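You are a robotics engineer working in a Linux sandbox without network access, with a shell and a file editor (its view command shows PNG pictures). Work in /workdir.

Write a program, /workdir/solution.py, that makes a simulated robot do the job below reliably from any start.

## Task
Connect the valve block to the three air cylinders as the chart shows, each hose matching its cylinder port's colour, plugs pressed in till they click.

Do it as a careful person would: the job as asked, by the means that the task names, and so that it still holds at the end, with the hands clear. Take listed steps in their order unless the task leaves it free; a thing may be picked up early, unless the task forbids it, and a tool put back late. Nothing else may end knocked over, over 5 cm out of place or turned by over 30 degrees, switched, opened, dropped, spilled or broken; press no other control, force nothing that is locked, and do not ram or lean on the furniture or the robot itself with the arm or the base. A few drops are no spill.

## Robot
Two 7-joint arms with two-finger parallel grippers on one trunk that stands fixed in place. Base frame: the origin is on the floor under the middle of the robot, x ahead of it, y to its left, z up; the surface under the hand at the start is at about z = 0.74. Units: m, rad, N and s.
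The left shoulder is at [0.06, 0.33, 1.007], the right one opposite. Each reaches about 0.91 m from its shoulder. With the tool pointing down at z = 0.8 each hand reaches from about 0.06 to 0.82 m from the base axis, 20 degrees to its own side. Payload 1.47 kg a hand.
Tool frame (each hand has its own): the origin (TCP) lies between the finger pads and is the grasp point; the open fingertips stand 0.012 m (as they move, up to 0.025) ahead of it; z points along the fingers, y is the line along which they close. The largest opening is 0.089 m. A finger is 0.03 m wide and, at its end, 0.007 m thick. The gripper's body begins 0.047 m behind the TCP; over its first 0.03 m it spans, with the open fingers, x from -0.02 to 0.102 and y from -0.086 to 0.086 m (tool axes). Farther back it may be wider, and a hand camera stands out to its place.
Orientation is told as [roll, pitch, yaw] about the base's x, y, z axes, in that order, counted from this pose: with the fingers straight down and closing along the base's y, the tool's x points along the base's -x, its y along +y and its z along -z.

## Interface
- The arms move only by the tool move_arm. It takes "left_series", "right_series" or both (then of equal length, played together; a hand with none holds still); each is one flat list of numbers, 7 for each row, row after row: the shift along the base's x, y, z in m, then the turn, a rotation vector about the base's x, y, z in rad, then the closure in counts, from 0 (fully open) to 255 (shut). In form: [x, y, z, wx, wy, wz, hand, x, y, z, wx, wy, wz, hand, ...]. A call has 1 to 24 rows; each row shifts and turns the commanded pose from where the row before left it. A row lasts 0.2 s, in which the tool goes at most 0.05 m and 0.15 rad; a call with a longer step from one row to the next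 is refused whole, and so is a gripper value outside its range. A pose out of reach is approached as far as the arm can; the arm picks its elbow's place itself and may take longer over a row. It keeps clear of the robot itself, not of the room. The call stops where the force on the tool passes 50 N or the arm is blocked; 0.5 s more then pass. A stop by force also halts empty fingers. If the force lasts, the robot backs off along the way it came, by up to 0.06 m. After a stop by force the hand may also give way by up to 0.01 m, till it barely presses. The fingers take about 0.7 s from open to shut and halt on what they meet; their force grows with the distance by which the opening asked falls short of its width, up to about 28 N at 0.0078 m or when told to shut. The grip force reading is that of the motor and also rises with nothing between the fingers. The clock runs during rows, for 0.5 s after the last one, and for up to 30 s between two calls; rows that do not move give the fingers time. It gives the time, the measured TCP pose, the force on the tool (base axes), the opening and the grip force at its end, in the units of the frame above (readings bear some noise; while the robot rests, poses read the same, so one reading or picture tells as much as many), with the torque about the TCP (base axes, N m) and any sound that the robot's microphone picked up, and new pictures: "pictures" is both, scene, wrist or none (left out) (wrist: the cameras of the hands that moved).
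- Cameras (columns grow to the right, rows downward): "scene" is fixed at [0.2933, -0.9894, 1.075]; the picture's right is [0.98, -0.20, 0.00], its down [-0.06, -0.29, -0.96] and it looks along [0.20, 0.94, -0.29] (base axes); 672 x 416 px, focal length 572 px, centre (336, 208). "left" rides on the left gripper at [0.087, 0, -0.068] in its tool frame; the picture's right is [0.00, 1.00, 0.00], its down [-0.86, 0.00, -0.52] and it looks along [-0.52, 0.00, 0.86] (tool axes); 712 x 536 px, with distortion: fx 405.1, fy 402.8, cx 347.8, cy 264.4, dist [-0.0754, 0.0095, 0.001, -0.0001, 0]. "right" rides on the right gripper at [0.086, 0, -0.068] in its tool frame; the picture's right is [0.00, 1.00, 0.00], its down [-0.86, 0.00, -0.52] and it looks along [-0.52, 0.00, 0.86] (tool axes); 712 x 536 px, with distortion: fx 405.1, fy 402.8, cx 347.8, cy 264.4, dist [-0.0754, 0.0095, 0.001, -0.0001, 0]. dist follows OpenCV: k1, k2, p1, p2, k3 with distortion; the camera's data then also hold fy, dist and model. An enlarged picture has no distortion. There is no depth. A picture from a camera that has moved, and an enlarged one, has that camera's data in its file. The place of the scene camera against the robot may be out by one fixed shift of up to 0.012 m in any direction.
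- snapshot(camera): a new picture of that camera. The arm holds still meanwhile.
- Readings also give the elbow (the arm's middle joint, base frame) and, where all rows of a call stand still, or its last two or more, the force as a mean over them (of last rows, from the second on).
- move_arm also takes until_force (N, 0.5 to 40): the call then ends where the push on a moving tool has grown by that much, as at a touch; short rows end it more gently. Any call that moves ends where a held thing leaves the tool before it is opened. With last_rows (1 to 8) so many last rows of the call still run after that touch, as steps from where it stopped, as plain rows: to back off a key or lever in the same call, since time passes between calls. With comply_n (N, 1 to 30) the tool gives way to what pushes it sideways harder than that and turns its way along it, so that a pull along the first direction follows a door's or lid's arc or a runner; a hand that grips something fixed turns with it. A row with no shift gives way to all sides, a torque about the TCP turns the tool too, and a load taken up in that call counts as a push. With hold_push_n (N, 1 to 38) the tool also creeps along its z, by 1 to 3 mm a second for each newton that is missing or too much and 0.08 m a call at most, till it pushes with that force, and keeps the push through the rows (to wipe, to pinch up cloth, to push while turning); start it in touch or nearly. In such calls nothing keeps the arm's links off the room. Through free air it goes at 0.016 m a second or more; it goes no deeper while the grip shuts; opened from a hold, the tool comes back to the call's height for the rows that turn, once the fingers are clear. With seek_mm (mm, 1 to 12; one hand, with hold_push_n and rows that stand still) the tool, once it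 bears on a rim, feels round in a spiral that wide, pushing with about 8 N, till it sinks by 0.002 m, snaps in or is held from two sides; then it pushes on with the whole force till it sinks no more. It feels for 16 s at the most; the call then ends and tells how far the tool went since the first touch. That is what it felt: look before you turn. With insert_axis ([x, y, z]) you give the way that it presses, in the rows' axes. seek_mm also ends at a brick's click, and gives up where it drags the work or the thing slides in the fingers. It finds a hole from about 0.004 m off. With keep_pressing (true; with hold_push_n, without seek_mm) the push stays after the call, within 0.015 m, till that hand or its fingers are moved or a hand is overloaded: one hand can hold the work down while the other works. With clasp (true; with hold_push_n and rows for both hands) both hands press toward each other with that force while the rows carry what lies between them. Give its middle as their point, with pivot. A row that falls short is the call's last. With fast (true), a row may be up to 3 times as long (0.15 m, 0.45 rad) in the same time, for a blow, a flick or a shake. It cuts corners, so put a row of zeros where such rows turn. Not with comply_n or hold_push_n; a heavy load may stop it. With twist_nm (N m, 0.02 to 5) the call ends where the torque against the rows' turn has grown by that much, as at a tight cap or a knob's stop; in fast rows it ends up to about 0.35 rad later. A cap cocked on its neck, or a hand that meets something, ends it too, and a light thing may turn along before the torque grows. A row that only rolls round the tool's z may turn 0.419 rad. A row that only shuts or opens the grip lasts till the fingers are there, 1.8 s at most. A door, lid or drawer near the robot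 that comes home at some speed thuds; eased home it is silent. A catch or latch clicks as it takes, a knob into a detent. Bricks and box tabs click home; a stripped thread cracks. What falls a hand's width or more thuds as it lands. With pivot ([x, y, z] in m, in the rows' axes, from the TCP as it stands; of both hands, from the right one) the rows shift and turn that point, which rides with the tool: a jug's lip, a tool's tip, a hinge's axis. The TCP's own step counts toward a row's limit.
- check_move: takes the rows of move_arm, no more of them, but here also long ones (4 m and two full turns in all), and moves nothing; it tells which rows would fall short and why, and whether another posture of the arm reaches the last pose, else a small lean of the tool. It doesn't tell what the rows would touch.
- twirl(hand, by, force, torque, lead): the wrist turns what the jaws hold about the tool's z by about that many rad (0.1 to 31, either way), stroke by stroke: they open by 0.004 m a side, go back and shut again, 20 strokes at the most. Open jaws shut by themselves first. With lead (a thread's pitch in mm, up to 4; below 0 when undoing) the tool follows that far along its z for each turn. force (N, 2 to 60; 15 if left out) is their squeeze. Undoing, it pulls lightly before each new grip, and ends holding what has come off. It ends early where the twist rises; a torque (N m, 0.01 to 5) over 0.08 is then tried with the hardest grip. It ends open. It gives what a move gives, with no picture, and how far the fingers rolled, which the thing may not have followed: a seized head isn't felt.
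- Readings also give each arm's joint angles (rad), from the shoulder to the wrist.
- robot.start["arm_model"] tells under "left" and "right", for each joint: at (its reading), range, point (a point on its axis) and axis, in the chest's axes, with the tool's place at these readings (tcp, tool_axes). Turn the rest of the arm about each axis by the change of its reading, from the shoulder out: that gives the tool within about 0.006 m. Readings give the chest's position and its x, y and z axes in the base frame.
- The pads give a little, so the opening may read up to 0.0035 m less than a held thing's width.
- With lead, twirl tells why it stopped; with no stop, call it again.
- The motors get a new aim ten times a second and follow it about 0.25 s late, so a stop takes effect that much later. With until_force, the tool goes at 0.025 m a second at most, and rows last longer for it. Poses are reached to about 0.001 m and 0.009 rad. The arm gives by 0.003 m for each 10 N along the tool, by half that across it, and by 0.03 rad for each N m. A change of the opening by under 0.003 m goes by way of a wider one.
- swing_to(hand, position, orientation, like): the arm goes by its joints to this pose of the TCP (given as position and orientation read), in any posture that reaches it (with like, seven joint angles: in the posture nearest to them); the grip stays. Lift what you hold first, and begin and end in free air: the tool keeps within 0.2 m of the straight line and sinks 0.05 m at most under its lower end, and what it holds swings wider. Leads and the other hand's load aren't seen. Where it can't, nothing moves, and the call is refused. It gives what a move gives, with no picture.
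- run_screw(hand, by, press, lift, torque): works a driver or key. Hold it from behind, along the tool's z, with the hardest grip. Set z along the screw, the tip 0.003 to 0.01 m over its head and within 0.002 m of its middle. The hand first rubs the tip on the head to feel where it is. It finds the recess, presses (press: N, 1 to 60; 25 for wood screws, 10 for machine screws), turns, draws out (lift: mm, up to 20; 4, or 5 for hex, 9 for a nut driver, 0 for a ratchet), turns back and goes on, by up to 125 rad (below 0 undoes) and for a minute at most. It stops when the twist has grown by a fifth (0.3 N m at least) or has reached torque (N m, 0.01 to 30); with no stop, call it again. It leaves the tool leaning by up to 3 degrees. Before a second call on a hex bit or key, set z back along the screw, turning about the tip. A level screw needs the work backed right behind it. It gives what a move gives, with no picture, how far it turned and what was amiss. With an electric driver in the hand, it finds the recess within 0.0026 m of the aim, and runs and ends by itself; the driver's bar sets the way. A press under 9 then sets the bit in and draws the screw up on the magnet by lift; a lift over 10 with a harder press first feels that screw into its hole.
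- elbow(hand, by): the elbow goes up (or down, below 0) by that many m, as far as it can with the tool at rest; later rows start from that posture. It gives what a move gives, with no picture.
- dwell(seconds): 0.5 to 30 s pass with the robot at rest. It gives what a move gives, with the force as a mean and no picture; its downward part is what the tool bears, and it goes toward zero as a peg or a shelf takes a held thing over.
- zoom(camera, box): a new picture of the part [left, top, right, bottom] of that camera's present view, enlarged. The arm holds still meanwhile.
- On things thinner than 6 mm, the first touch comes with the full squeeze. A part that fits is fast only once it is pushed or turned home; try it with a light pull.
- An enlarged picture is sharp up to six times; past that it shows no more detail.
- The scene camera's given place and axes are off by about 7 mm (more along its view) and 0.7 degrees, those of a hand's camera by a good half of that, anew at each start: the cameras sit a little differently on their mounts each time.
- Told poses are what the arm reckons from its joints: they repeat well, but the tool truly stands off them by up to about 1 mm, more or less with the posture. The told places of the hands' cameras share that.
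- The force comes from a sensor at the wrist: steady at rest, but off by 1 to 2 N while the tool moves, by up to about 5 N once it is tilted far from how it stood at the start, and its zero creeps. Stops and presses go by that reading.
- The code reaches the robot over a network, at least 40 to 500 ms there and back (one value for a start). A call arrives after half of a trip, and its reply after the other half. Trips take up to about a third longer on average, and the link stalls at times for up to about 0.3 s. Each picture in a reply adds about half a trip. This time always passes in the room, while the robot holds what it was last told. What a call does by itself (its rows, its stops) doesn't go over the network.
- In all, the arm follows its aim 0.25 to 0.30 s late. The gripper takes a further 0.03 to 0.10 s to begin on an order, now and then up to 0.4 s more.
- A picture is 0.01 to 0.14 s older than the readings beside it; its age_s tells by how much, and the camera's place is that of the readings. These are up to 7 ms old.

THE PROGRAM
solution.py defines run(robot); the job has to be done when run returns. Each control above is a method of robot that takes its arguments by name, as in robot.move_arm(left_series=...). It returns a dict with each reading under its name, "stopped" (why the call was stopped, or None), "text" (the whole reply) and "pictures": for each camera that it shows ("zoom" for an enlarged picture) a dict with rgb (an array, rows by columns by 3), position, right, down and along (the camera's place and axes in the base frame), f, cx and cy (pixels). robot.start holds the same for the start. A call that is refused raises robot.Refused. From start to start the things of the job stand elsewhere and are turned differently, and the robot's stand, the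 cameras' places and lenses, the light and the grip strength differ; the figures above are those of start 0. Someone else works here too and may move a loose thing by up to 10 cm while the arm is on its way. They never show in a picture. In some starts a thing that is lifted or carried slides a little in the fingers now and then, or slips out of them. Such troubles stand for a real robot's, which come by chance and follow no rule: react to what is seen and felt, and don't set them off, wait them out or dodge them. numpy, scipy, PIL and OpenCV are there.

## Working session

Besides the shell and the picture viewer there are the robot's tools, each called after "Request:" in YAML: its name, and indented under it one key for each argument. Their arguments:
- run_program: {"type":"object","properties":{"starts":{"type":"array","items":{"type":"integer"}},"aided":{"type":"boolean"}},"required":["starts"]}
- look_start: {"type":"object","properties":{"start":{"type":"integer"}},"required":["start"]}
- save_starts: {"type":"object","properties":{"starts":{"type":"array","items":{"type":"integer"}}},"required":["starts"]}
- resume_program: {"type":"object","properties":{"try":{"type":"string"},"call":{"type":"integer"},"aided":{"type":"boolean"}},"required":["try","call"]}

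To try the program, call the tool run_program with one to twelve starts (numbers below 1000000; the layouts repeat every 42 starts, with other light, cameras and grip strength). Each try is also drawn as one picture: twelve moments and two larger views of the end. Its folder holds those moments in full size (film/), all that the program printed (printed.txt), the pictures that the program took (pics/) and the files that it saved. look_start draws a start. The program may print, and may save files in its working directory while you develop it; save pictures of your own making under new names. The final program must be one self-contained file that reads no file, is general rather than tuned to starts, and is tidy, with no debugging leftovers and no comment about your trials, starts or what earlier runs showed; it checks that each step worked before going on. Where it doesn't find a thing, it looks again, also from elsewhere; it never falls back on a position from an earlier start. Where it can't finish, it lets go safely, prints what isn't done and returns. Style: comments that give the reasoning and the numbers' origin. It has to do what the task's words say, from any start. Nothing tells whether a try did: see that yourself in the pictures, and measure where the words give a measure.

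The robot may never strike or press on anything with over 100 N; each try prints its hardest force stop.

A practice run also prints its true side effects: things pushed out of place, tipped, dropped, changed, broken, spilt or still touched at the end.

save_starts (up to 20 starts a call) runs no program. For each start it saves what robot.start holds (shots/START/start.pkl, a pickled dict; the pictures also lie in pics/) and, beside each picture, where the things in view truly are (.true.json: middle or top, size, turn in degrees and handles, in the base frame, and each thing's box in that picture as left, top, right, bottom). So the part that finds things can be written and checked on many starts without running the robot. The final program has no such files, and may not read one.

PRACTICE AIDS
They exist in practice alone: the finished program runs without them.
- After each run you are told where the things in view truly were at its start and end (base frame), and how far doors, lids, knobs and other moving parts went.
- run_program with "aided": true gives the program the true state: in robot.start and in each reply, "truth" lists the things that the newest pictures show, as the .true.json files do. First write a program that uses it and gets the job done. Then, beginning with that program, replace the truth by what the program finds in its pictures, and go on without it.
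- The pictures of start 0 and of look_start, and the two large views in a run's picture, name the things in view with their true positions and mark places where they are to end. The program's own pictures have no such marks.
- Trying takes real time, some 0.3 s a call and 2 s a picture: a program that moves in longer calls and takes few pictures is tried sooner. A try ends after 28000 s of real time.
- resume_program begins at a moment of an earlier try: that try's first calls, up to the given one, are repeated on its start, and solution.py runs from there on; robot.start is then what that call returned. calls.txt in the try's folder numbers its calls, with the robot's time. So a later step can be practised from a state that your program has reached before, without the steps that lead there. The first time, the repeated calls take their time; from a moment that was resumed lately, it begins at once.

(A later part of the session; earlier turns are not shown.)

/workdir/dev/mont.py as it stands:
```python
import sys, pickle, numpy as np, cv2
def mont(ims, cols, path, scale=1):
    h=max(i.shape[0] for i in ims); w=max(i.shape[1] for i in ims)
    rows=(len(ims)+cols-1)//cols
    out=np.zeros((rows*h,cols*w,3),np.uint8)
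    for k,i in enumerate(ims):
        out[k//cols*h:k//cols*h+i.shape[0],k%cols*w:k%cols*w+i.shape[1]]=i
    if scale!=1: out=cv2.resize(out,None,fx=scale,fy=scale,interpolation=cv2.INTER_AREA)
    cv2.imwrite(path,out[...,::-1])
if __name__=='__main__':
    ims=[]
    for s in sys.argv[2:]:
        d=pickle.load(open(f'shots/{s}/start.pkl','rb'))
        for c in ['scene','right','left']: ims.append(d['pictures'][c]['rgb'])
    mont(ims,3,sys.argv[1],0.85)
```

```bash
cd /workdir/dev; cat p/d_arm.py; cat log.py
```

```text
# ---------------------------------------------------------------- moving the arms

class Link:
    """The robot's controls, with the latest readings kept at hand."""

    def __init__(self, robot):
        self.robot, self.readings = robot, dict(robot.start)

    def call(self, control, **arguments):
        try:
            reply = getattr(self.robot, control)(**arguments)
        except self.robot.Refused as refusal:
            raise Refusal(f"{control} was refused: {refusal}") from None
        self.readings.update(reply)
        return reply


class Arm:
    """One arm. Its postures are worked out and checked here, because long runs of rows let the
    elbow drift down toward the table."""

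    # The weights keep the elbow up (joint 3) and the wrist unflipped (joints 5 and 7).
    POSTURE = np.array([0, 0, 1.0, 0, 0.25, 0, 0.1])
    LINK_RADII = np.array([0.075] * 4 + [0.06] * 3 + [0.05] * 2)
    CORNERS = np.array([corner for box in hand_boxes(0.03) for corner in itertools.product(*box.T)])

    def __init__(self, link, room, name):
        self.link, self.room, self.name = link, room, name
        self.side = 1 if name == "left" else -1
        start = link.robot.start
        model, chest = start["arm_model"][name], np.array(start["chest position"])
        self.at = np.array(model["at"])
        self.low, self.high = np.array(model["range"]).T
        self.low[1] = -1.0                  # farther back the elbow would near the wall
        self.points, self.axes = np.array(model["point"]) + chest, unit(model["axis"])
        self.tool = np.array(model["tcp"]) + chest, np.array(model["tool_axes"]).T
        self.closure, self.snags = 0, 0
        self.camera, self.other = Camera(), None
        self.chance = np.random.default_rng(0)

    def reading(self, name):
        return np.array(self.link.readings[f"{self.name}_{name}"], float)

    def pose(self):
        angles = Rotation.from_euler("xyz", self.reading("orientation"))
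        told = self.reading("position"), angles.as_matrix() @ DOWN
        return corrected(told, self.screws(self.joints()), self.camera.error[6:13])

    def screws(self, joints):
        """For each joint, how the last link turns and shifts per radian."""
        _, points, axes = self.forward(joints)
        return np.hstack([axes, np.cross(points, axes)])

    def joints(self):
        return self.reading("joint angles")

    def force(self):
        return self.reading("contact_force")

    def width(self):
        return float(self.reading("gripper_width"))

    def forward(self, joints):
        """The tool's pose and each joint's point and axis at these angles."""
        spin, shift, points, axes = np.eye(3), np.zeros(3), [], []
        for point, axis, angle in zip(self.points, self.axes, joints - self.at):
            points.append(spin @ point + shift)
            axes.append(spin @ axis)
            step = turn(axes[-1] * angle)
            spin, shift = step @ spin, step @ (shift - points[-1]) + points[-1]
        return (spin @ self.tool[0] + shift, spin @ self.tool[1]), np.array(points), np.array(axes)

    def solve(self, pose, seed=None):
        """Joint angles for the pose by damped least squares, or None if it is out of reach."""
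        wrist = pose[0] - 0.25 * pose[1][:, 2] - self.points[0]
        if norm(wrist) > 0.74:
            return None
        if seed is None:
            heading = np.arctan2(wrist[1], wrist[0]) * self.axes[0, 2]
            seed = np.array([heading, 0.3, 0, 1.9, 0, 0.5, 0])
        joints = seed
        for count in range(50):
            (position, axes), points, joint_axes = self.forward(joints)
            error = np.concatenate([pose[0] - position,
                                    0.3 * cv2.Rodrigues(pose[1] @ axes.T)[0].ravel()])
            jacobian = np.vstack([np.cross(joint_axes, position - points).T, 0.3 * joint_axes.T])
            damping = max(1e-3 * 0.6 ** count, 1e-6)
            step = np.linalg.solve(jacobian.T @ jacobian + damping * np.diag(self.POSTURE + 0.5),
                                   jacobian.T @ error - damping * self.POSTURE * joints)
            size = np.abs(step).max()
            joints = np.clip(joints + step * min(1, 0.4 / max(size, 1e-9)),
                             self.low + 0.12, self.high - 0.12)
            if count > 10 and size < 5e-3:
                break
        return joints if norm(error) < 1e-3 else None

    def shapes(self, path):
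        """For many postures at once: the tool's positions and axes, and the middles of spheres
        (LINK_RADII) that hold the arm from its elbow to the flange."""
        path = np.reshape(path, (-1, 7))
        spin, shift, points = np.eye(3)[None], np.zeros((1, 3)), []
        for point, axis, angles in zip(self.points, self.axes, (path - self.at).T):
            points.append(spin @ point + shift)
            spin = spin @ Rotation.from_rotvec(np.outer(angles, axis)).as_matrix()
            shift = points[-1] - spin @ point
        position, axes = spin @ self.tool[0] + shift, spin @ self.tool[1]
        back = [position - behind * axes[..., 2] for behind in (0.24, 0.19)]
        return position, axes, np.stack([*np.linspace(points[3], points[4], 7), *back], 1)

    def link_gaps(self, middles):
        """The room left between the links and the fixed things, for each posture."""
        return (self.room.gaps(middles).reshape(len(middles), -1) - self.LINK_RADII).min(1)

    def gaps(self, position, axes, middles):
        """The room left between this arm and the fixed things or the other arm."""
        hand = position[:, None] + self.CORNERS @ axes.transpose(0, 2, 1)
        fixed = np.minimum(self.room.gaps(hand).reshape(len(hand), -1).min(1),
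                           self.link_gaps(middles))
        posts = norm(hand_spheres(position, axes)[:, :, None] - self.room.posts).min(2, initial=9)
        fixed = np.minimum(fixed, (posts - HAND_RADII).min(1) - BARREL_R)
        other = self.other.shapes(self.other.joints())
        theirs = np.concatenate([other[2], hand_spheres(*other[:2])], 1)[0]
        mine = np.concatenate([middles, hand_spheres(position, axes)], 1)
        radii = np.append(self.LINK_RADII, HAND_RADII)
        apart = norm(mine[:, :, None] - theirs) - radii[:, None] - radii
        return np.minimum(fixed, apart.min((1, 2)) - 0.02)

    def path_cost(self, path, wish):
        """What speaks against swinging through these postures; 100 or more forbids it."""
        legs = [np.linspace(a, b, 2 + int(np.abs(b - a).max() / 0.05)) for a, b in zip(path, path[1:])]
        position, axes, middles = self.shapes(np.concatenate(legs))
        gaps = self.gaps(position, axes, middles)
        # No nearer to anything than at the two ends, and in between 0.03 m off if possible.
        least = min(0.012, gaps[0] - 0.003, gaps[-1] - 0.003)
        lengths = np.append(0, norm(np.diff(position, axis=0)) + 0.002)
        cost = 100 * (gaps.min() < least) + lengths @ (1 + 200 * np.maximum(0.03 - gaps, 0))
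        cost += 0.05 * sum(np.abs(b - a).max() + 1 for a, b in zip(path, path[1:]))
        cost += lengths @ self.room.brushing(position, axes, middles)
        # A swing may stray 0.2 m from the straight line and sink 0.05 m under its lower end.
        for leg in np.split(position, np.cumsum([len(leg) for leg in legs[:-1]], dtype=int)):
            astray = norm(leg[:, None] - np.linspace(leg[0], leg[-1], 20)).min(1).max()
            cost += 100 * (astray > 0.18 or leg[:, 2].min() < leg[[0, -1], 2].min() - 0.04)
        return cost + (lengths @ wish(position, axes) if wish else 0)

    def stops(self, corners, joints, pace):
        """Postures that lead the tool through the corners to these joint angles, or None.

        The tool turns as it would in a single swing: early with a pace under 1, else late."""
        start, stops = self.joints(), []
        line = np.array([self.forward(start)[0][0], *corners, self.forward(joints)[0][0]])
        way = np.cumsum(norm(np.diff(line, axis=0)) + 0.01)
        for corner, share in zip(corners, (way / way[-1]) ** pace):
            seed = start + share * (joints - start)
            stops.append(self.solve((corner, self.forward(seed)[0][1]), seed))
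            if stops[-1] is None:
                return None
        return stops + [joints]

    def route(self, joints, via, wish):
        """The postures on the way that costs least: straight, or with a corner near each end.

        The corners are drawn, up and back along the fingers, and the best ones varied."""
        start, chance = self.joints(), self.chance
        ends = self.forward(start)[0], self.forward(joints)[0]
        direct = norm(ends[1][0] - ends[0][0]) + 0.05 * np.abs(joints - start).max()
        least, best, corners = 100 if via else self.path_cost([start, joints], wish), [joints], None
        for count in range(200):
            if least < (1.3 * direct + 0.15 + 0.003 * count if count < 90 else 100):
                break
            if corners is not None and count > 30 and count % 3:
                tried = corners + chance.normal(0, 0.02, (2, 3))
            else:
                tried = np.array([position + chance.uniform() * (
                    chance.uniform(0, 0.25) * Z - chance.uniform(0, 0.2) * axes[:, 2]
                    + chance.normal(0, 0.06, 3)) for position, axes in ends])
            stops = self.stops([tried[0], *via, tried[1]], joints, chance.lognormal(0, 0.5))
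            cost = 999 if stops is None else self.path_cost([start, *stops], wish)
            if cost < least:
                least, best, corners = cost, stops, tried
        if least >= 100:
            raise Refusal(f"the {self.name} arm has no free way there")
        return best

    def travel(self, joints, via=(), wish=None):
        """Go to that posture, by way of the given points, if any.

        A swing stops only at 50 N, which can tear a hose off its plug. So a hand that holds
        a hose, or is near standing ones, feels its way by slow rows."""
        for stop in self.route(joints, via, wish):
            start = self.joints()
            length = norm(np.diff(self.shapes(np.linspace(start, stop, 5))[0], axis=0)).sum()
            pieces = np.linspace(start, stop, 2 + int(max(length / 0.15, np.abs(stop - start).max() / 0.7)))
            felt = [self.holds() or self.room.brushing(*self.shapes(np.linspace(a, b, 5))).max() > 2
                    for a, b in zip(pieces, pieces[1:])]
            for piece, now, then in zip(pieces[1:], felt, felt[1:] + [True]):
                if now:
                    self.feel(piece)
                elif then:
                    self.swing(piece)
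        self.snags = 0

    def feel(self, joints):
        """Go to a posture near by, unless something pulls. A hand that is caught again and again
        may pull harder: a plug leaves its port at 9 N and can be put back."""
        start, limit = self.pose(), min(8 + 5 * self.snags, 25)
        if self.slide(*self.forward(joints)[0], until_force=limit)["stopped"]:
            self.snags += 1
            self.slide(*start, until_force=limit)
            raise Trouble(f"the {self.name} hand is held back by a hose")
        if np.abs(self.joints() - joints).max() > 0.25:
            self.swing(joints)

    def swing(self, joints, halvings=3):
        """The robot refuses some swings that turn the wrist far: these go in parts, or by rows."""
        pose = self.forward(joints)[0]
        position, axes = corrected(pose, self.screws(joints), -self.camera.error[6:13])
        angles = Rotation.from_matrix(axes @ DOWN).as_euler("xyz")
        try:
            reply = self.link.call("swing_to", hand=self.name, position=position.tolist(),
                                   orientation=angles.tolist(), like=joints.tolist())
        except Refusal:
            if halvings and np.abs(joints - self.joints()).max() > 0.3:
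                self.swing((self.joints() + joints) / 2, halvings - 1)
                return self.swing(joints, halvings - 1)
            reply = self.slide(*pose, until_force=8)
        if reply["stopped"] or norm(self.pose()[0] - pose[0]) > 0.01:
            raise Trouble(f"the {self.name} arm was stopped on its way")

    def rows(self, rows, **options):
        series = [float(v) for row in rows for v in (*row, self.closure)]
        return self.link.call("move_arm", **{f"{self.name}_series": series}, **options)

    def slide(self, position, axes=None, step=0.02, **options):
        """A short straight move by rows."""
        here, now = self.pose()
        change = np.concatenate([position - here, turn_between(now, now if axes is None else axes)])
        count = int(np.clip(np.ceil(max(norm(change[:3]) / step, norm(change[3:]) / 0.1)), 1, 24))
        return self.rows([change / count] * count, **options)

    def grip(self, width):
        """Open to that width (0.089 m over 255 counts, less steep near shut) or, with 0, shut."""
        self.closure = int(np.clip(round(255 - width / 0.00034), 0, 255))
        self.rows([np.zeros(6)])

    def holds(self):
        """Whether the shut fingers have something between them; a hose reads 0.003 m or more."""
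        return self.closure == 255 and self.width() > 0.0015

    def park(self, last_try=False):
        """Up and to the side, out of the other arm's way. If that fails, the other goes first."""
        pose = np.array([0.31, 0.33 * self.side, 1.10]), leaning(0, 0)
        try:
            if norm(self.pose()[0] - pose[0]) > 0.02:
                self.travel(self.solve(pose))
        except Trouble:
            if last_try or self.other.holds():
                raise
            self.other.park(last_try=True)
            self.park(last_try=True)

    def viewpoints(self, points, count, distances, lowest=45, known=0.0, blockers=NO_SPHERES):
        """Postures from which the camera places the points best.

        A view fixes a point across its line of sight, the better the nearer it is. Among drawn
        poses, at these distances and at least that many degrees above the points, the one is
        taken each time that shrinks the points' ellipsoids of doubt most."""
        poses, news = [], []
        hand = [(self.other.pose(), self.other.width())]
        for _ in range(500 if len(points) > 12 else 1200):
            target = points[self.chance.integers(len(points), size=4)].mean(0)
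            rise = np.degrees(np.arcsin(self.chance.uniform(np.sin(np.radians(lowest)), 1)))
            away = about(Z, self.chance.uniform(-180, 180)) @ about(Y, -rise) @ X
            eye = target + self.chance.uniform(*distances) * away
            pose = Camera.pose(eye, target, self.chance.uniform(-100, 100))
            if (self.room.gaps(pose[0]) < 0.05 or norm(pose[0] - self.points[0]) > 0.95
                    or pose[0][0] < 0.22 or self.side * pose[0][1] < -0.3):     # near the trunk
                continue
            rays, far = unit(points - eye), norm(points - eye)
            seen = Camera.shows(pose, points) & (self.room.reach(eye, rays, hand) > far - 0.005)
            offsets = blockers[:, :3] - eye
            along = np.clip(rays @ offsets.T, 0, far[:, None])
            seen &= (np.sum(offsets ** 2, 1) - 2 * along * (rays @ offsets.T) + along ** 2
                     > blockers[:, 3] ** 2).all(1)
            poses.append(pose)
            news.append((np.eye(3) - rays[:, None] * rays[:, :, None])
                        * (seen / far ** 2)[:, None, None])
        news, chosen, solved = np.array(news), [], {}
        known = known + np.eye(3) * 0.1 / np.mean(distances) ** 2 + np.zeros((len(points), 1, 1))
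        for _ in range(count if poses else 0):
            gains = (np.linalg.slogdet(known + news)[1] - np.linalg.slogdet(known)[1]).mean(1)
            here, options = chosen[-1] if chosen else self.joints(), []
            for index in np.argsort(-gains)[:(gains > 0).sum()]:
                if index not in solved:
                    solved[index] = self.free_posture(poses[index])
                if solved[index] is not None:
                    effort = np.abs(solved[index] - here).max() + self.POSTURE @ solved[index] ** 2
                    options.append((np.log(gains[index]) - 0.07 * effort, index))
                if len(options) == 10:
                    break
            if not options:
                break
            index = max(options)[1]
            chosen.append(solved[index])
            known, news[index] = known + news[index], 0
        return chosen

    def free_posture(self, pose, brushing=False):
        """Joint angles for the pose if they leave 0.03 m of room all round, else None."""
        joints = self.solve(pose)
        if joints is None:
            return None
        shapes = self.shapes(joints)
        free = self.gaps(*shapes)[0] > 0.03 and (brushing or not self.room.brushing(*shapes)[0])
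        return joints if free else None

    def tour(self, viewpoints, point=None, radius=None):
        """Pictures from the viewpoints, the nearest first; enlarged round a point, if given."""
        views, viewpoints = [], list(viewpoints)
        while viewpoints:
            viewpoints.sort(key=lambda stop: -np.abs(stop - self.joints()).max())
            try:
                self.travel(viewpoints.pop())
            except Trouble:
                continue                    # the other viewpoints may do
            views.append(self.close_up(point, radius) if radius else self.picture())
        return views

    def view(self, picture):
        hands = [(arm.pose(), arm.width()) for arm in (self, self.other)]
        view = View(picture, self.camera, self.pose()[1], self.screws(self.joints()), hands)
        return view.shade(self.room)

    def picture(self):
        return self.view(self.link.call("snapshot", camera=self.name)["pictures"][self.name])

    def close_up(self, point, radius):
        """An enlarged picture of what lies within that radius of the point."""
        lens = self.link.robot.start["pictures"][self.name]
        right, down, depth = Camera.slopes(self.pose(), point)
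        half = np.clip(lens["f"] * radius / depth, 45, 260) * np.array([4 / 3, 1])
        middle = np.array([lens["cx"], lens["cy"]]) + lens["f"] * np.array([right, down])
        middle = np.clip(middle, half, lens["rgb"].shape[1::-1] - half)
        box = [int(v) for v in (*(middle - half), *(middle + half))]
        return self.view(self.link.call("zoom", camera=self.name, box=box)["pictures"]["zoom"])


# ======== development logging (not part of the final program)
import builtins, time, json, traceback, sys
_f=open('log.txt','a'); _meta=open('meta.jsonl','a'); NC=[0]; STACK=['']; LK=[None]
np.set_printoptions(precision=4,suppress=True,linewidth=220)
def log(*a): builtins.print('%4d %6.1f'%(NC[0],LK[0].readings['t'] if LK[0] else 0),' '*len(STACK),*a,file=_f); _f.flush()
def meta(**k): _meta.write(json.dumps(k,default=lambda o:o.tolist())+'\n'); _meta.flush()
def things():
    T=LK[0].readings.get('truth'); return (T['things'] if isinstance(T,dict) else T) or []
def near_truth(p):
    T=[t for t in things() if 'plug' in t['name']]
    if not T: return ''
    t=min(T,key=lambda t:norm(p.at(.021)-t['centre'])); return 'err %s tilt %d/%d'%(np.round((p.at(.021)-t['centre'])*1e3,1),t['tilt'],np.degrees(np.arccos(abs(p.way[2]))))
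_call=Link.call; PR=[]
def call(s,control,**kw):
    if LK[0] is None: meta(model=s.robot.start['arm_model'],chest=s.robot.start['chest position'])
    LK[0]=s; q0=[s.readings[h+'_joint angles'] for h in('left','right')]
    try: r=_call(s,control,**kw)
    except Refusal as e:
        log('REFUSED',str(e)[:60],kw.get('hand'),np.round(q0[kw.get('hand')=='right'],2),np.round(kw.get('like',0),2)); meta(swing=kw,q0=q0,q1=None,tag=STACK[-1]); raise
    NC[0]+=1
    if control=='swing_to':
        q1=r[kw['hand']+'_joint angles']; meta(swing=kw,q0=q0,q1=q1,tag=STACK[-1],call=NC[0])
        if np.abs(np.array(q1)-kw['like']).max()>0.35: log('POSTURE',np.round(q1,2),np.round(kw['like'],2))
        if norm(np.array(r[kw['hand']+'_position'])-kw['position'])>0.009: log('EARLY',np.round(r[kw['hand']+'_position'],3),'for',np.round(kw['position'],3))
    if control in('snapshot','zoom'): meta(n=NC[0],tag=STACK[-1],camera=kw['camera'],r={k:v for k,v in s.readings.items() if k not in('pictures','text','arm_model') and 'times' not in k})
    heard=[l for l in r['text'].split('\n') if 'heard' in l]
    h=kw.get('hand') or ('left' if 'left_series' in kw else 'right')
    if STACK[-1]=='press': PR.append((r[h+'_position'][2],r[h+'_contact_force'],'S' if heard else ''))
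    elif r['stopped'] or heard: log('STOP',control,(r['stopped'] or '')[:170],heard,r.get(h+'_contact_force'))
    return r
Link.call=call
def P(p): return p if not isinstance(p,Plug) else '<%s %s %s %.2f>'%(p.port or '',np.round(p.middle(),3),np.round(p.way,2),p.misfit)
def wrap(name,before=None,after=None):
    f=getattr(Job,name)
    def g(s,*a,**k):
        if before: log(name,before(s,*a))
        STACK.append(name)
        try: r=f(s,*a,**k)
        except Trouble as e:
            if name=='step': log('TROUBLE',e)
            raise
        finally: STACK.pop()
        if after: after(s,r,*a)
        return r
    setattr(Job,name,g)
def scene(s,P0=None,half=0.3):
    sc=LK[0].robot.start['pictures']['scene']; d=(s.room.place(0.08,0,0.86) if P0 is None else P0)-sc['position']; z=d@sc['along']; u=sc['cx']+sc['f']*(d@sc['right'])/z; v=sc['cy']+sc['f']*(d@sc['down'])/z
    w=min(335,max(56,sc['f']*half/z)); h=w*0.618; u=np.clip(u,w,672-w); v=np.clip(v,h,416-h); STACK.append('scene'); LK[0].call('zoom',camera='scene',box=[int(x) for x in(u-w,v-h,u+w,v+h)]); STACK.pop()
_furnish=Job.furnish
def furnish(s,place,chart):
    _furnish(s,place,chart); meta(cal=[place]+[a.camera.error for a in s.arms.values()],cast=[None if a.camera.cast is None else [float(x) for x in a.camera.cast] for a in s.arms.values()],chart=[chart.corner,chart.axes]); log('furnish',place,chart.corner-s.room.origin)
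Job.furnish=furnish
def surveyed(s,r):
    for a in s.arms.values(): log(np.round(a.camera.error*1e3,1))
    log(s.wanted)
def looked(s,r,c):
    meta(look=c,upto=NC[0],views=len(s.views[c]),seated=[[*k,v] for k,v in s.seated.items()],hoses=[dict(plugs=[[p.colour,p.tip,p.way,p.port] for p in h.plugs],course=np.round(h.course,4),margin=h.margin) for h in s.all_hoses()])
    for h in s.hoses[c]:
        if len(h.ports)==1: log('  free end',h.ports,[(np.round(s.room.local(p.middle()),2).tolist(),np.round(p.way,1).tolist()) for p in h.plugs if not p.port])
    for h in s.hoses[c]: log('  hose m=%.0f'%h.margin,*[P(p) for p in h.plugs],'under' if any(h.lies_under(o) for o in s.all_hoses()) else '','top %.2f'%h.course[:,2].max())
    if s.seated: log('  rises',' '.join('%s%d:%.1f/%.1f'%(k[0][0],k[1],*(np.array(rise_in_port(s.views[c],s.room,v,k))*[1e3,1])) for k,v in s.seated.items()))
wrap('step'); wrap('survey',after=surveyed); wrap('look',lambda s,c:c,looked)
wrap('connect',lambda s,e,k:(len(e),k))
wrap('take_plug',lambda s,a,p,pose,q:(a.name,P(p),'angle %.0f'%np.degrees(np.arccos(p.way@pose[1][:,2])),np.round(q,1)),lambda s,r,a,*_:log('  held',np.round(r.tip*1e3,1),np.round(r.way,2),'w',a.width()))
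wrap('close_on',after=lambda s,r,a,*_:log('  shut w',a.width(),'F',a.reading('contact_force')))
wrap('press_in',lambda s,a,h,k,az:(k,az,np.round(a.joints(),1)),lambda s,*_:scene(s))
wrap('measure',after=lambda s,r,a,h:log('  measured d',np.round((r.tip-h.tip)*1e3,1),'dpitch %.1f'%np.degrees(np.cross(h.way,r.way)[1]),near_truth(r.carried(a.pose()))))
_press=Job.press
def press(s,a,h):
    PR.clear(); F0=a.force(); p0=a.pose(); STACK.append('press')
    try: r=_press(s,a,h)
    finally: STACK.pop()
    t=h.carried(a.pose()).tip; k=min(s.room.ports,key=lambda k:norm(s.room.ports[k]-t)); e=s.room.ports[k]-t; y=a.pose()[1][:,1]
    log('  PRESS',a.name,r[0],'depth %.1f'%(r[1]*1e3),'off along %.1f across %.1f'%(e@np.cross(y,Z)*1e3,e@y*1e3),'Fend',np.round(a.force()-F0,1),'|',' '.join('%.0f/%.0f%s'%((p0[0][2]-z)*1e3,f[2]-F0[2],c) for z,f,c in PR))
    if not r[0]: scene(s,t,0.1)
    return r
Job.press=press
wrap('let_go',lambda s,a:scene(s,a.pose()[0]+0.05*Z,0.25) or '')
wrap('shift',lambda s,h,p,d:(h.colour,P(p),d)); wrap('lay_down',lambda s,a,h,an:(a.name,np.round(h.tip,3)),lambda s,r,a,*_:(log('  laid',a.pose()[0]),scene(s,a.pose()[0])))
wrap('sweep',lambda s,*a:''); wrap('seize',lambda s,*a:a); wrap('pull_out',lambda s,k:k); wrap('check_seats',lambda s:'')
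_fit=fit_plug
def fit_plug(views,guess,*a):
    p=_fit(views,guess,*a)
    if STACK[-1]=='take_plug': log('  refit',np.round((p.tip-guess.tip)*1e3,1),'%.2f'%p.misfit,np.round(plug_misfit(views[-1:],p.colour,p.tip[None],p.way[None])[0,0],2),near_truth(p))
    if STACK[-1]=='measure': log('  watch misfit %.2f'%p.misfit,'sight',np.round(views[-1].axes[:,2],2),'%.2f'%norm(views[-1].position-p.tip))
    return p
_rise=rise_in_port
def rise_in_port(views,room,c,k):
    r=_rise(views,room,c,k)
    if STACK[-1]=='check_seats': log('  seat',k,np.round(r[0]*1e3,1),np.round(r[1],2))
    return r
FE=[]
_slide=Arm.slide
def feel(s,q):
    F0=s.force(); start, limit = s.pose(), min(8 + 5 * s.snags, 25)
    def slide(s,*a,**k):
        r=_slide(s,*a,**k)
        if not done:
            done.append(1); j=s.joints(); path=s.shapes(np.linspace(j,q,9))[0]
            FE.append('%.2f/%.0f/%.0f'%(np.abs(j-q).max(),norm(path-path[0]).max()*1e3,norm(s.force()-F0))); meta(felt=q,got=j,hand=s.name,call=NC[0],F=s.force()-F0,stopped=r['stopped'])
        return r
    done=[]; Arm.slide=slide
    try: return _feel(s,q)
    finally: Arm.slide=_slide
_feel=Arm.feel; Arm.feel=feel
_travel=Arm.travel
def travel(s,q,*a):
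    FE.clear(); t=LK[0].readings['t'] if LK[0] else 0
    try: return _travel(s,q,*a)
    except Trouble as e: log('  travel:',e,np.round(s.room.local(s.pose()[0]),2),'to',np.round(s.room.local(s.forward(q)[0][0]),2)); raise
    finally:
        if FE: log('  felt',s.name,'%.0fs'%(LK[0].readings['t']-t),*FE)
Arm.travel=travel
_step=Job.step; LIMIT=globals().get('LIMIT',70); TR=[0,0]
class Enough(Exception): pass
def step(s):
    TR[1]+=1
    if TR[1]>LIMIT or TR[0]>20: raise Enough()
    try: return _step(s)
    except Trouble: TR[0]+=1; raise
Job.step=step
_run=run
def run(robot):
    t=time.time()
    try: _run(robot); log('END real %d s'%(time.time()-t))
    except Enough: log('ENOUGH real %d s'%(time.time()-t))
    except Exception: log('CRASH',traceback.format_exc())
```

```bash
cd /workdir/dev; cat p/f_plugs.py
```

```text
# ---------------------------------------------------------------- plugs

class Plug:
    """A plug by its pin's tip and the way in which the pin points."""

    LENGTH = PIN_L + BARREL_L + SLEEVE_L
    MIDDLE = PIN_L + BARREL_L / 2

    def __init__(self, colour, tip, way, port=None):
        self.colour, self.tip, self.way = colour, np.array(tip, float), unit(way)
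        self.port, self.misfit = port, 0.0

    def at(self, behind):
        """The point or points on its axis that far behind the tip."""
        return self.tip - np.multiply.outer(behind, self.way)

    def middle(self):
        return self.at(self.MIDDLE)

    def spheres(self):
        behind = np.array([.003, .009, .018, .025, .032, .038, .046])
        return np.column_stack([self.at(behind), [PIN_R] * 2 + [BARREL_R] * 4 + [.004]])

    def overlaps(self, other):
        """Whether the two stand deeper in each other than errors of reading explain."""
        mine, its = self.spheres(), other.spheres()
        return (mine[:, 3:] + its[:, 3] - norm(mine[:, None, :3] - its[:, :3])).max() > 0.003

    def carried(self, pose):
        """This plug, given in the tool frame, in the base frame."""
        return Plug(self.colour, pose[0] + pose[1] @ self.tip, pose[1] @ self.way)

    def seen_from(self, pose):
        """This plug in the frame of the tool at that pose."""
        return Plug(self.colour, (self.tip - pose[0]) @ pose[1], self.way @ pose[1])


# Points on a plug's outline as (behind the tip, sideways, toward the bulge of the end's ellipse),
# in mm. The rims are taken 40 degrees round, where neither the pin nor the sleeve covers them.
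PIN_SIDE = [(0.3, 0, -3.2)] + [(behind, 3.5, 0) for behind in (1.5, 5, 8.5, 12)]
BARREL_SIDE = [(14.3, 5.2, -4.4), (41.7, 5.2, 4.4)] + [(behind, 7, 0) for behind in range(16, 41, 6)]
PIN_OUTLINE, BARREL_OUTLINE = (np.concatenate([side, np.multiply(side, (1, -1, 1))]) / 1000
                               for side in (PIN_SIDE, BARREL_SIDE))


def plug_misfit(views, colour, tips, ways):
    """For many trial plugs, how badly each view's colours follow their outlines.

    One row for each view: about 0.5 for a true plug, NaN where the view shows too little."""
    misfits = []
    for view in views:
        sight = tips - Plug.MIDDLE * ways - view.position
        cos = np.sum(ways * unit(sight), 1)[:, None]        # above 0 when seen from behind
        sideways = unit(np.cross(ways, sight))
        frame = np.stack([-ways, sideways, np.sign(cos) * np.cross(sideways, ways)], 1)
        pin = view.inside("brass", tips[:, None] + PIN_OUTLINE @ frame)
        pin[(PIN_L - PIN_OUTLINE[:, 0]) * np.sqrt(1 - cos ** 2) < 0.007 * cos] = np.nan
        barrel = view.inside(colour, tips[:, None] + BARREL_OUTLINE @ frame)
        core = np.minimum(view.inside(colour, tips - Plug.MIDDLE * ways) - 0.005, 0)
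        core[np.abs(cos[:, 0]) > 0.8] = np.nan              # pin or sleeve stand before it
        # An edge is read to 0.6 pixels and the plug's sizes are good to 0.35 mm.
        noise = np.hypot(0.6 * norm(sight) / view.f, 0.00035)[:, None]
        off = np.clip(np.column_stack([pin, barrel, core]) / noise, -12, 12)
        # Colour beyond the outline counts little, since a neighbour may be the reason.
        cost = np.minimum(np.log1p(off ** 2), np.where(off > 0, 2, 9))
        known = np.isfinite(off)
        cost = np.where(known, cost, 0.8).mean(1)
        misfits.append(np.where(known.sum(1) >= 7, cost, np.nan))
    return np.array(misfits)


def mean_misfit(misfits, unseen):
    """The mean over the views; one more, imagined view keeps what few views show from winning."""
    return (np.nansum(misfits, 0) + unseen) / (np.isfinite(misfits).sum(0) + 1)


def fit_plug(views, guess, penalty, spread=0.002, swing=0.1, rounds=14):
    """The plug near the guess that suits the views best, by drawing ever closer trials."""
    chance = np.random.default_rng(0)
    trials = np.append(guess.middle(), guess.way) + chance.normal(0, [spread] * 3 + [swing] * 3,
                                                                  (500, 6))
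    for count in range(rounds):
        trials[:, 3:] = ways = unit(trials[:, 3:])
        tips = trials[:, :3] + Plug.MIDDLE * ways
        misfit = mean_misfit(plug_misfit(views, guess.colour, tips, ways), 2.0)
        best = np.argsort(misfit + penalty(tips, ways))[:25]
        plug = Plug(guess.colour, tips[best[0]], ways[best[0]], guess.port)
        plug.misfit = misfit[best[0]]
        # Differences among the best trials give steps that suit the shape of the valley.
        elite = trials[best]
        first, second, third = chance.integers(25, size=(3, 175))
        steps = 0.7 * (elite[second] - elite[third])
        steps += chance.normal(0, [0.0005] * 3 + [0.02] * 3, (175, 6)) * 0.85 ** count
        trials = np.vstack([elite, elite[first // 3] + steps])
    return plug


def sinking(room):
    """A penalty for trial plugs that stand inside the fixed things."""
    def penalty(tips, ways):
        return sum(100 * np.maximum(radius - room.gaps(tips - behind * ways), 0)
                   for behind, radius in ((.002, PIN_R), (.018, BARREL_R), (.040, BARREL_R)))
    return penalty


def levelled(plug):
    """The plug exactly level on the table if it is within the reading's error of that."""
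    heights = plug.at(np.array([PIN_L, PIN_L + BARREL_L]))[:, 2] - TABLE - BARREL_R
    if np.abs(heights).max() < 0.002:
        middle, plug.way = plug.middle(), unit(plug.way * (1, 1, 0))
        plug.tip = np.append(middle[:2], TABLE + BARREL_R) + Plug.MIDDLE * plug.way
    return plug


def standing(room, colour, key, rise=0.0):
    """A plug in that port, so far short of home."""
    return Plug(colour, room.ports[key] + (rise - PIN_L) * Z, -Z, key)


def rise_in_port(views, room, colour, key):
    """How far short of home the views put the plug in that port, and how badly that fits."""
    rises = np.arange(-0.001, 0.012, 0.0005)
    tips = standing(room, colour, key).tip + np.outer(rises, Z)
    misfit = mean_misfit(plug_misfit(views, colour, tips, 0 * tips - Z), 2.0)
    return rises[misfit.argmin()], misfit.min()


def pin_seen(view, plug):
    """Whether the view shows brass where the plug's pin is, and whether it ought to."""
    brass = view.inside("brass", plug.at(np.array([.002, .006, .010])))
    from_behind = plug.way @ unit(plug.tip - view.position) > 0.85
    return (brass > 0).any(), np.isfinite(brass[1]) and not from_behind


def find_plugs(views, room, colour, seated):
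    """The loose plugs of that colour: thick patches on which the views agree, with a brass pin."""
    spots = [np.zeros((0, 3))]
    for view in views:
        thickness = cv2.distanceTransform(view.mask(colour), cv2.DIST_L2, 5)
        peaks = np.argwhere((thickness >= cv2.dilate(thickness, np.ones((5, 5)))) & (thickness > 3.2))
        peaks = peaks[np.unique(peaks // 5, axis=0, return_index=True)[1], ::-1]
        points = view.at_height(peaks[:, None], np.arange(TABLE - 0.02, TABLE + 0.26, 0.002))
        spots.append(points.reshape(-1, 3))
    spots = np.concatenate(spots)
    spots = spots[(np.abs(room.local(spots)[:, :2] - (0.15, 0)) < (0.4, 0.64)).all(1)]  # this table
    lack = np.clip(6.5 - 1000 * np.array([view.inside(colour, spots) for view in views]), 0, 5)
    score = mean_misfit(lack, 3.5)
    spots = spots[np.argsort(score)[:(score < 2.8).sum()]]
    spots = spots[room.gaps(spots) > 0.003]
    for plug in seated:
        spots = spots[norm(spots - plug.middle()) > 0.016]
    plugs = []
    for _ in range(30):
        if not len(spots):
            break
        plug = fit_plug(views, Plug(colour, spots[0] + Plug.MIDDLE * Z, Z), sinking(room), 0.002, 50, 7)
        if plug.misfit < 2.5:
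            plug = fit_plug(views, plug, sinking(room))
        taken = norm(spots - spots[0]) < 0.007
        shown, due = np.sum([pin_seen(view, plug) for view in views], 0)
        # A plug that stands on its pin between the cylinders shows that pin to hardly any view;
        # then three views have to agree on the barrel.
        barrel = sum(view.inside(colour, plug.middle()) > 0.003 for view in views)
        if plug.misfit < (1.7 if shown >= 2 else 1.3 if shown >= due // 2 and barrel >= 3 else 0):
            plugs.append(plug)
            taken |= norm(spots[:, None] - plug.spheres()[2:6, :3]).min(1) < 0.011
        spots = spots[~taken]
    distinct = []
    for plug in sorted(plugs, key=lambda plug: plug.misfit):
        if not any(plug.overlaps(other) for other in seated + distinct):
            distinct.append(levelled(plug))
    return distinct


# ---------------------------------------------------------------- hoses

STEP = 0.006                    # a hose is followed in steps of this length
STIFFNESS = 5.0                 # the cost of one step's bend, per square radian
BENDS = np.array([(0, 0)] + [(size * np.cos(angle), size * np.sin(angle))
                             for size, count in ((0.1, 6), (0.22, 8), (0.42, 8), (0.8, 8))
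                             for angle in np.arange(count) * 2 * np.pi / count])


class Trail:
    """The likeliest courses of the hose that leaves a plug, found by a beam search in space:
    each step costs for its bend and for the views that do not show the colour there."""

    HALF = int(HOSE_L / STEP / 2)
    REST = HOSE_L - 2 * HALF * STEP

    def __init__(self, views, room, plug):
        points, ways, costs = plug.at(np.array([Plug.LENGTH])), -plug.way[None], np.zeros(1)
        self.layers = [(points, ways, costs, np.zeros(1, int))]
        for _ in range(2 * self.HALF):
            first = unit(np.cross(ways, (0.13, 0.07, 1)))
            frame = np.stack([first, np.cross(ways, first)], 1)
            ways = unit(ways[:, None] + BENDS @ frame)
            points = (points[:, None] + STEP * ways).reshape(-1, 3)
            # A hose kinks most readily where it leaves its plug.
            stiffness = STIFFNESS * min(len(self.layers) / 5, 1)
            costs = (costs[:, None] + stiffness * norm(BENDS) ** 2).ravel()
            ways = ways.reshape(-1, 3)
            # Of the courses that end alike only the cheapest goes on.
            keep = self.thinned(np.hstack([points / 0.0012, ways / 0.2]), costs, 1)
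            lack = 1.8 - 1000 * np.array([view.inside(plug.colour, points[keep]) for view in views])
            costs[keep] += mean_misfit(np.log1p(np.clip(lack, 0, 4) ** 2), 1.0)
            costs[keep] += 300 * np.maximum(0.001 - room.gaps(points[keep]), 0)
            # A limit for each neighbourhood leaves room for the other branch at a crossing.
            keep = keep[self.thinned(points[keep] / 0.008, costs[keep], 30)[:300]]
            points, ways, costs = points[keep], ways[keep], costs[keep]
            self.layers.append((points, ways, costs, keep // len(BENDS)))

    @staticmethod
    def thinned(places, costs, limit):
        """The indices of the cheapest few in each unit cell, the cheapest first."""
        cells = np.floor(places).astype(np.int64) @ 1009 ** np.arange(places.shape[1])
        order = np.lexsort((costs, cells))
        rank = np.arange(len(order)) - np.searchsorted(cells[order], cells[order])
        order = order[rank < limit]
        return order[np.argsort(costs[order])]

    def course(self, step, index):
        points = []
        for layer in self.layers[step::-1]:
            points.append(layer[0][index])
            index = layer[3][index]
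        return np.array(points[::-1])

    def alone(self):
        """Cost and course of the best whole hose, wherever it ends."""
        return self.layers[-1][2][0], self.course(len(self.layers) - 1, 0)

    def joined(self, other):
        """Cost and course of the best hose that meets the other trail half way."""
        (points, ways, costs, _), theirs = self.layers[self.HALF], other.layers[self.HALF]
        gap, way = theirs[0] - points[:, None], unit(ways[:, None] - theirs[1])
        along = np.sum(gap * way, -1)
        total = (costs[:, None] + theirs[2] + ((along - self.REST) / 0.007) ** 2
                 + (norm(gap - along[..., None] * way) / 0.002) ** 2
                 + STIFFNESS * norm(ways[:, None] + theirs[1]) ** 2 / (1 + np.abs(along) / STEP))
        mine, its = np.unravel_index(total.argmin(), total.shape)
        return total.min(), np.concatenate([self.course(self.HALF, mine),
                                            other.course(self.HALF, its)[::-1]])


class Hose:
    """A hose: its one or two plugs found, its course from the first, and by what margin of cost
    this pairing of the plugs beats every other."""

    def __init__(self, plugs, course, margin):
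        self.plugs, self.course, self.margin = plugs, course, margin
        self.colour = plugs[0].colour
        self.ports = [plug.port for plug in plugs if plug.port]

    def course_from(self, plug):
        """Its course from that plug's end."""
        return self.course if plug is self.plugs[0] else self.course[::-1]

    def spheres(self):
        points = np.concatenate([self.course, (self.course[1:] + self.course[:-1]) / 2])
        return np.column_stack([points, np.full(len(points), HOSE_R)])

    def lies_under(self, other):
        """Whether the other hose is mostly the upper one where the two cross."""
        mine, its = (np.concatenate([hose.spheres()] + [plug.spheres() for plug in hose.plugs])
                     for hose in (self, other))
        above = its[:, 2] - mine[:, 2:3]
        crossing = (norm(its[:, :2] - mine[:, None, :2]) < 0.003) & (np.abs(above) < 0.02)
        return other is not self and above[crossing].sum() > 0


def pairings(items):
    """Every way of splitting the items into pairs and singles."""
    if not items:
        yield []
        return
    for partner in [None] + items[1:]:
        for others in pairings([item for item in items[1:] if item != partner]):
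            yield [(items[0], partner)] + others


def borne_out(views, colour, course):
    """The course as far as the views show a hose on it."""
    inside = np.array([view.inside(colour, course) for view in views])
    shown = (inside > -0.0005).sum(0) >= np.maximum(0.6 * np.isfinite(inside).sum(0), 2)
    lost = np.convolve(~shown, np.ones(6), "valid") >= 5
    return course[:max(lost.argmax(), 6)] if lost.any() else course


def find_hoses(views, room, plugs, expected):
    """Join the plugs into hoses; expected(first, second) tells what else speaks for a pair."""
    trails, parts = [Trail(views, room, plug) for plug in plugs], {}
    for first, trail in enumerate(trails):
        cost, course = trail.alone()
        # A plug that is not seen is rare.
        parts[first, None] = cost / 2 + 12, borne_out(views, plugs[first].colour, course)
    for first, second in itertools.combinations(range(len(plugs)), 2):
        cost, course = trails[first].joined(trails[second])
        ends = parts[first, None], parts[second, None]
        apart = ends[0][0] + ends[1][0] + 5
        if apart < cost and norm(plugs[first].middle() - plugs[second].middle()) < HOSE_L:
            # The trails do not meet, but they may have been lost in a hidden stretch.
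            cost, course = apart, np.concatenate([ends[0][1][:Trail.HALF], ends[1][1][:Trail.HALF][::-1]])
        parts[first, second] = cost - expected(plugs[first], plugs[second]), course
    # There are three hoses of each colour.
    totals = sorted(((sum(parts[pair][0] for pair in pairing) + 15 * max(len(pairing) - 3, 0), pairing)
                     for pairing in pairings(list(range(len(plugs))))), key=lambda total: total[0])
    least, best = totals[0]
    hoses = [Hose([plugs[k] for k in pair if k is not None], parts[pair][1],
                  min((total - least for total, pairing in totals if pair not in pairing), default=99))
             for pair in best]
    hoses.sort(key=lambda hose: (-len(hose.ports), -len(hose.plugs), hose.plugs[0].misfit))
    return hoses[:3] + [hose for hose in hoses[3:] if hose.ports]
```

```bash
cd /workdir/dev; cat sm.sh lg.sh; cat off.py | head -60; ls /workdir/runs 2>/dev/null | tail -12; ls /workdir
```

```text
#!/bin/bash
# one-line-per-event summary
python3 - "$@" <<'P'
import sys,re,glob
for run in sys.argv[1:]:
  for f in sorted(glob.glob(f'/workdir/runs/{run}/log.txt')):
    o=[]
    for l in open(f):
        w=l.split()
        if len(w)<3 or not w[0].isdigit(): continue
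        m=re.search(r"press_in \(\('(\w+)', (\d)\), (-?\d+)",l)
        if m: o.append(f"{m[1][0]}{m[2]}:")
        elif w[2]=='PRESS': o[-1]+='+' if 'True' in l else '-' if float(w[6])<6 else 'D'
        elif w[2]=='sweep': o[-1]+='~'
        elif w[2] in('shift','pull_out','seize','check_seats'): o.append(w[2][:5]+'@'+w[0])
        elif w[2]=='TROUBLE': o.append('[%s %s]'%(w[0],' '.join(w[3:]).replace('the ','')[:34]))
        elif w[2]=='STOP' and 'heard' in l: o.append('{%s %s}'%(w[0],re.search(r"heard: ([^']*)",l)[1]))
        elif w[2]=='STOP' and 'swing' in l: o.append('{%s swingstop}'%w[0])
        elif w[2] in('END','ENOUGH','CRASH'): o.append(' '.join(w[2:5]))
    print(f.split('/')[-2],' '.join(o))
P
#!/bin/bash
# brief log: lg.sh RUN [width] [from-call] [to-call]
sed -e "s/it sank and bears again, or is held from two sides; the com//" /workdir/runs/$1/log.txt | awk -v a=${3:-41} -v b=${4:-99999} '!($1+0>0) || ($1>=a && $1<=b)' | grep -v -e "hose m=" -e "watch misfit" -e "shut w" -e " held " -e let_go -e refit -e furnish -e rises -e " seat (" -e "EARLY .t: " -e "measured d" -e POSTURE -e REFUSED -e "^  *File" -e "~" -e "^    [a-z]" | sed -e 's/array//g' -e 's/swing_to was refused: it found no way there; nothing moved//' -e 's/  */ /g' -e "s/'//g" -e 's/, (\[.*\]))$/)/' -e "s,; the commanded pose.*got,," -e "s, (the readings are.*measured one,," -e "s,the force on the tool ,F ," | cut -c1-${2:-170}
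"Offline replay of a logged run."
import sys,glob,json,pickle,time,re; sys.path.insert(0,'/workdir/dev')
from core import *
from mont import mont
np.set_printoptions(precision=4,suppress=True,linewidth=200)
def load(f):
    p=json.load(open(f[:-4]+'.json')); p['rgb']=cv2.imread(f)[...,::-1].copy(); return p
class Fake:
    class Refused(Exception): pass
    def __init__(s): s.start=pickle.load(open('/workdir/shots/0/start.pkl','rb'))
class Run:
    def __init__(s,run):
        s.dir=f'/workdir/runs/{run}'; F={int(f.split('/')[-1].split('_')[0]):f for f in glob.glob(s.dir+'/pics/*.png')}
        s.all=M=[json.loads(l) for l in open(s.dir+'/meta.jsonl')]; s.M=[m for m in M if 'n' in m]
        for m,n in zip(s.M,sorted(n for n in F if n>0)): m['file']=F[n]
        s.by={m['n']:m for m in s.M}
        robot=Fake()
        for m in M:
            if 'model' in m: robot.start['arm_model']=m['model']; robot.start['chest position']=m['chest']
        s.job=Job(robot); s.room=s.job.room; s.arm={a.name:a for a in s.job.arms.values()}; s.link=s.arm['left'].link
        for c in M:
            if 'cal' in c:
                for h,e,k in zip(('left','right'),c['cal'][1:],c['cast']): s.arm[h].camera.error=np.array(e); s.arm[h].camera.cast=k
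                s.room.clear(); s.room.add_fixture(*c['cal'][0]); s.room.add_chart(np.array(c['chart'][0]),np.array(c['chart'][1]),Chart.WIDTH,Chart.HEIGHT)
        s.looks=[m for m in M if 'look' in m]
        if len(s.arm['left'].camera.error)==13:
            import os
            c=[c for c in M if 'cal' in c][-1]; f=s.dir+'/cal14.pkl'
            for a in s.arm.values(): a.camera.error=np.zeros(14)
            if not os.path.exists(f):
                place=calibrate([s.view(m['n']) for m in s.M if m['tag']=='survey'][2:],np.array(c['cal'][0])); pickle.dump((place,[a.camera.error for a in s.arm.values()]),open(f,'wb'))
            place,E=pickle.load(open(f,'rb'))
            for a,e in zip(s.arm.values(),E): a.camera.error=e
            s.room.clear(); s.room.add_fixture(*place); s.room.add_chart(np.array(c['chart'][0]),np.array(c['chart'][1]),Chart.WIDTH,Chart.HEIGHT)
    def at(s,n):
        "State as of picture n (readings) and the last look before it"
        m=s.by[max(k for k in s.by if k<=n)]; s.link.readings.update(m['r'])
        L=[l for l in s.looks if l['upto']<=n]
        if L:
            l=L[-1]; j=s.job; j.seated={(a,b):c for a,b,c in l['seated']}; j.hoses={c:[] for c in COLOURS}
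            for h in l['hoses']:
                P=[Plug(c,t,w,tuple(p) if p else None) for c,t,w,p in h['plugs']]; j.hoses[P[0].colour].append(Hose(P,np.array(h['course']),h['margin']))
            j.note_obstacles()
        return s.job
    def view(s,n):
        m=s.by[n]; s.link.readings.update(m['r']); p=load(m['file']); v=s.arm[m['camera']].view(p); v.n=n
        v.rgb=p['rgb'] if p.get('dist') is None else cv2.undistort(p['rgb'],v.lens,np.array(p['dist'])); return v
    def look_ns(s,k):
        l=s.looks[k]; return [m['n'] for m in s.M if m['n']<=l['upto'] and m['tag']=='look'][-l['views']:]
    def truth(s,ns):
        P=[]
        for n in ns:
            T=s.by[n]['r'].get('truth') or []; T=T['things'] if isinstance(T,dict) else T; h=None
            for t in T:
                if 'plug' in t['name']:
                    a=np.radians(t['yaw']-90); d=np.radians(90-t['tilt']); u=np.array([np.cos(a)*np.cos(d),np.sin(a)*np.cos(d),-np.sin(d)])
                    p=Plug(t['name'].split()[0],np.array(t['centre'])+0.021*u,u); p.hose=h; p.raw=t
                    if all(norm(p.at(.021)-o.at(.021))>0.004 for o in P): P.append(p)
                else: h=np.array(t['centre'])
        return P
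032_start13
033_start13
034_start43
034_start44
034_start46
034_start54
034_start56
034_start58
034_start59
034_start60
034_start61
034_start66
dev
pics
runs
shots
solution.py
start0
view
```

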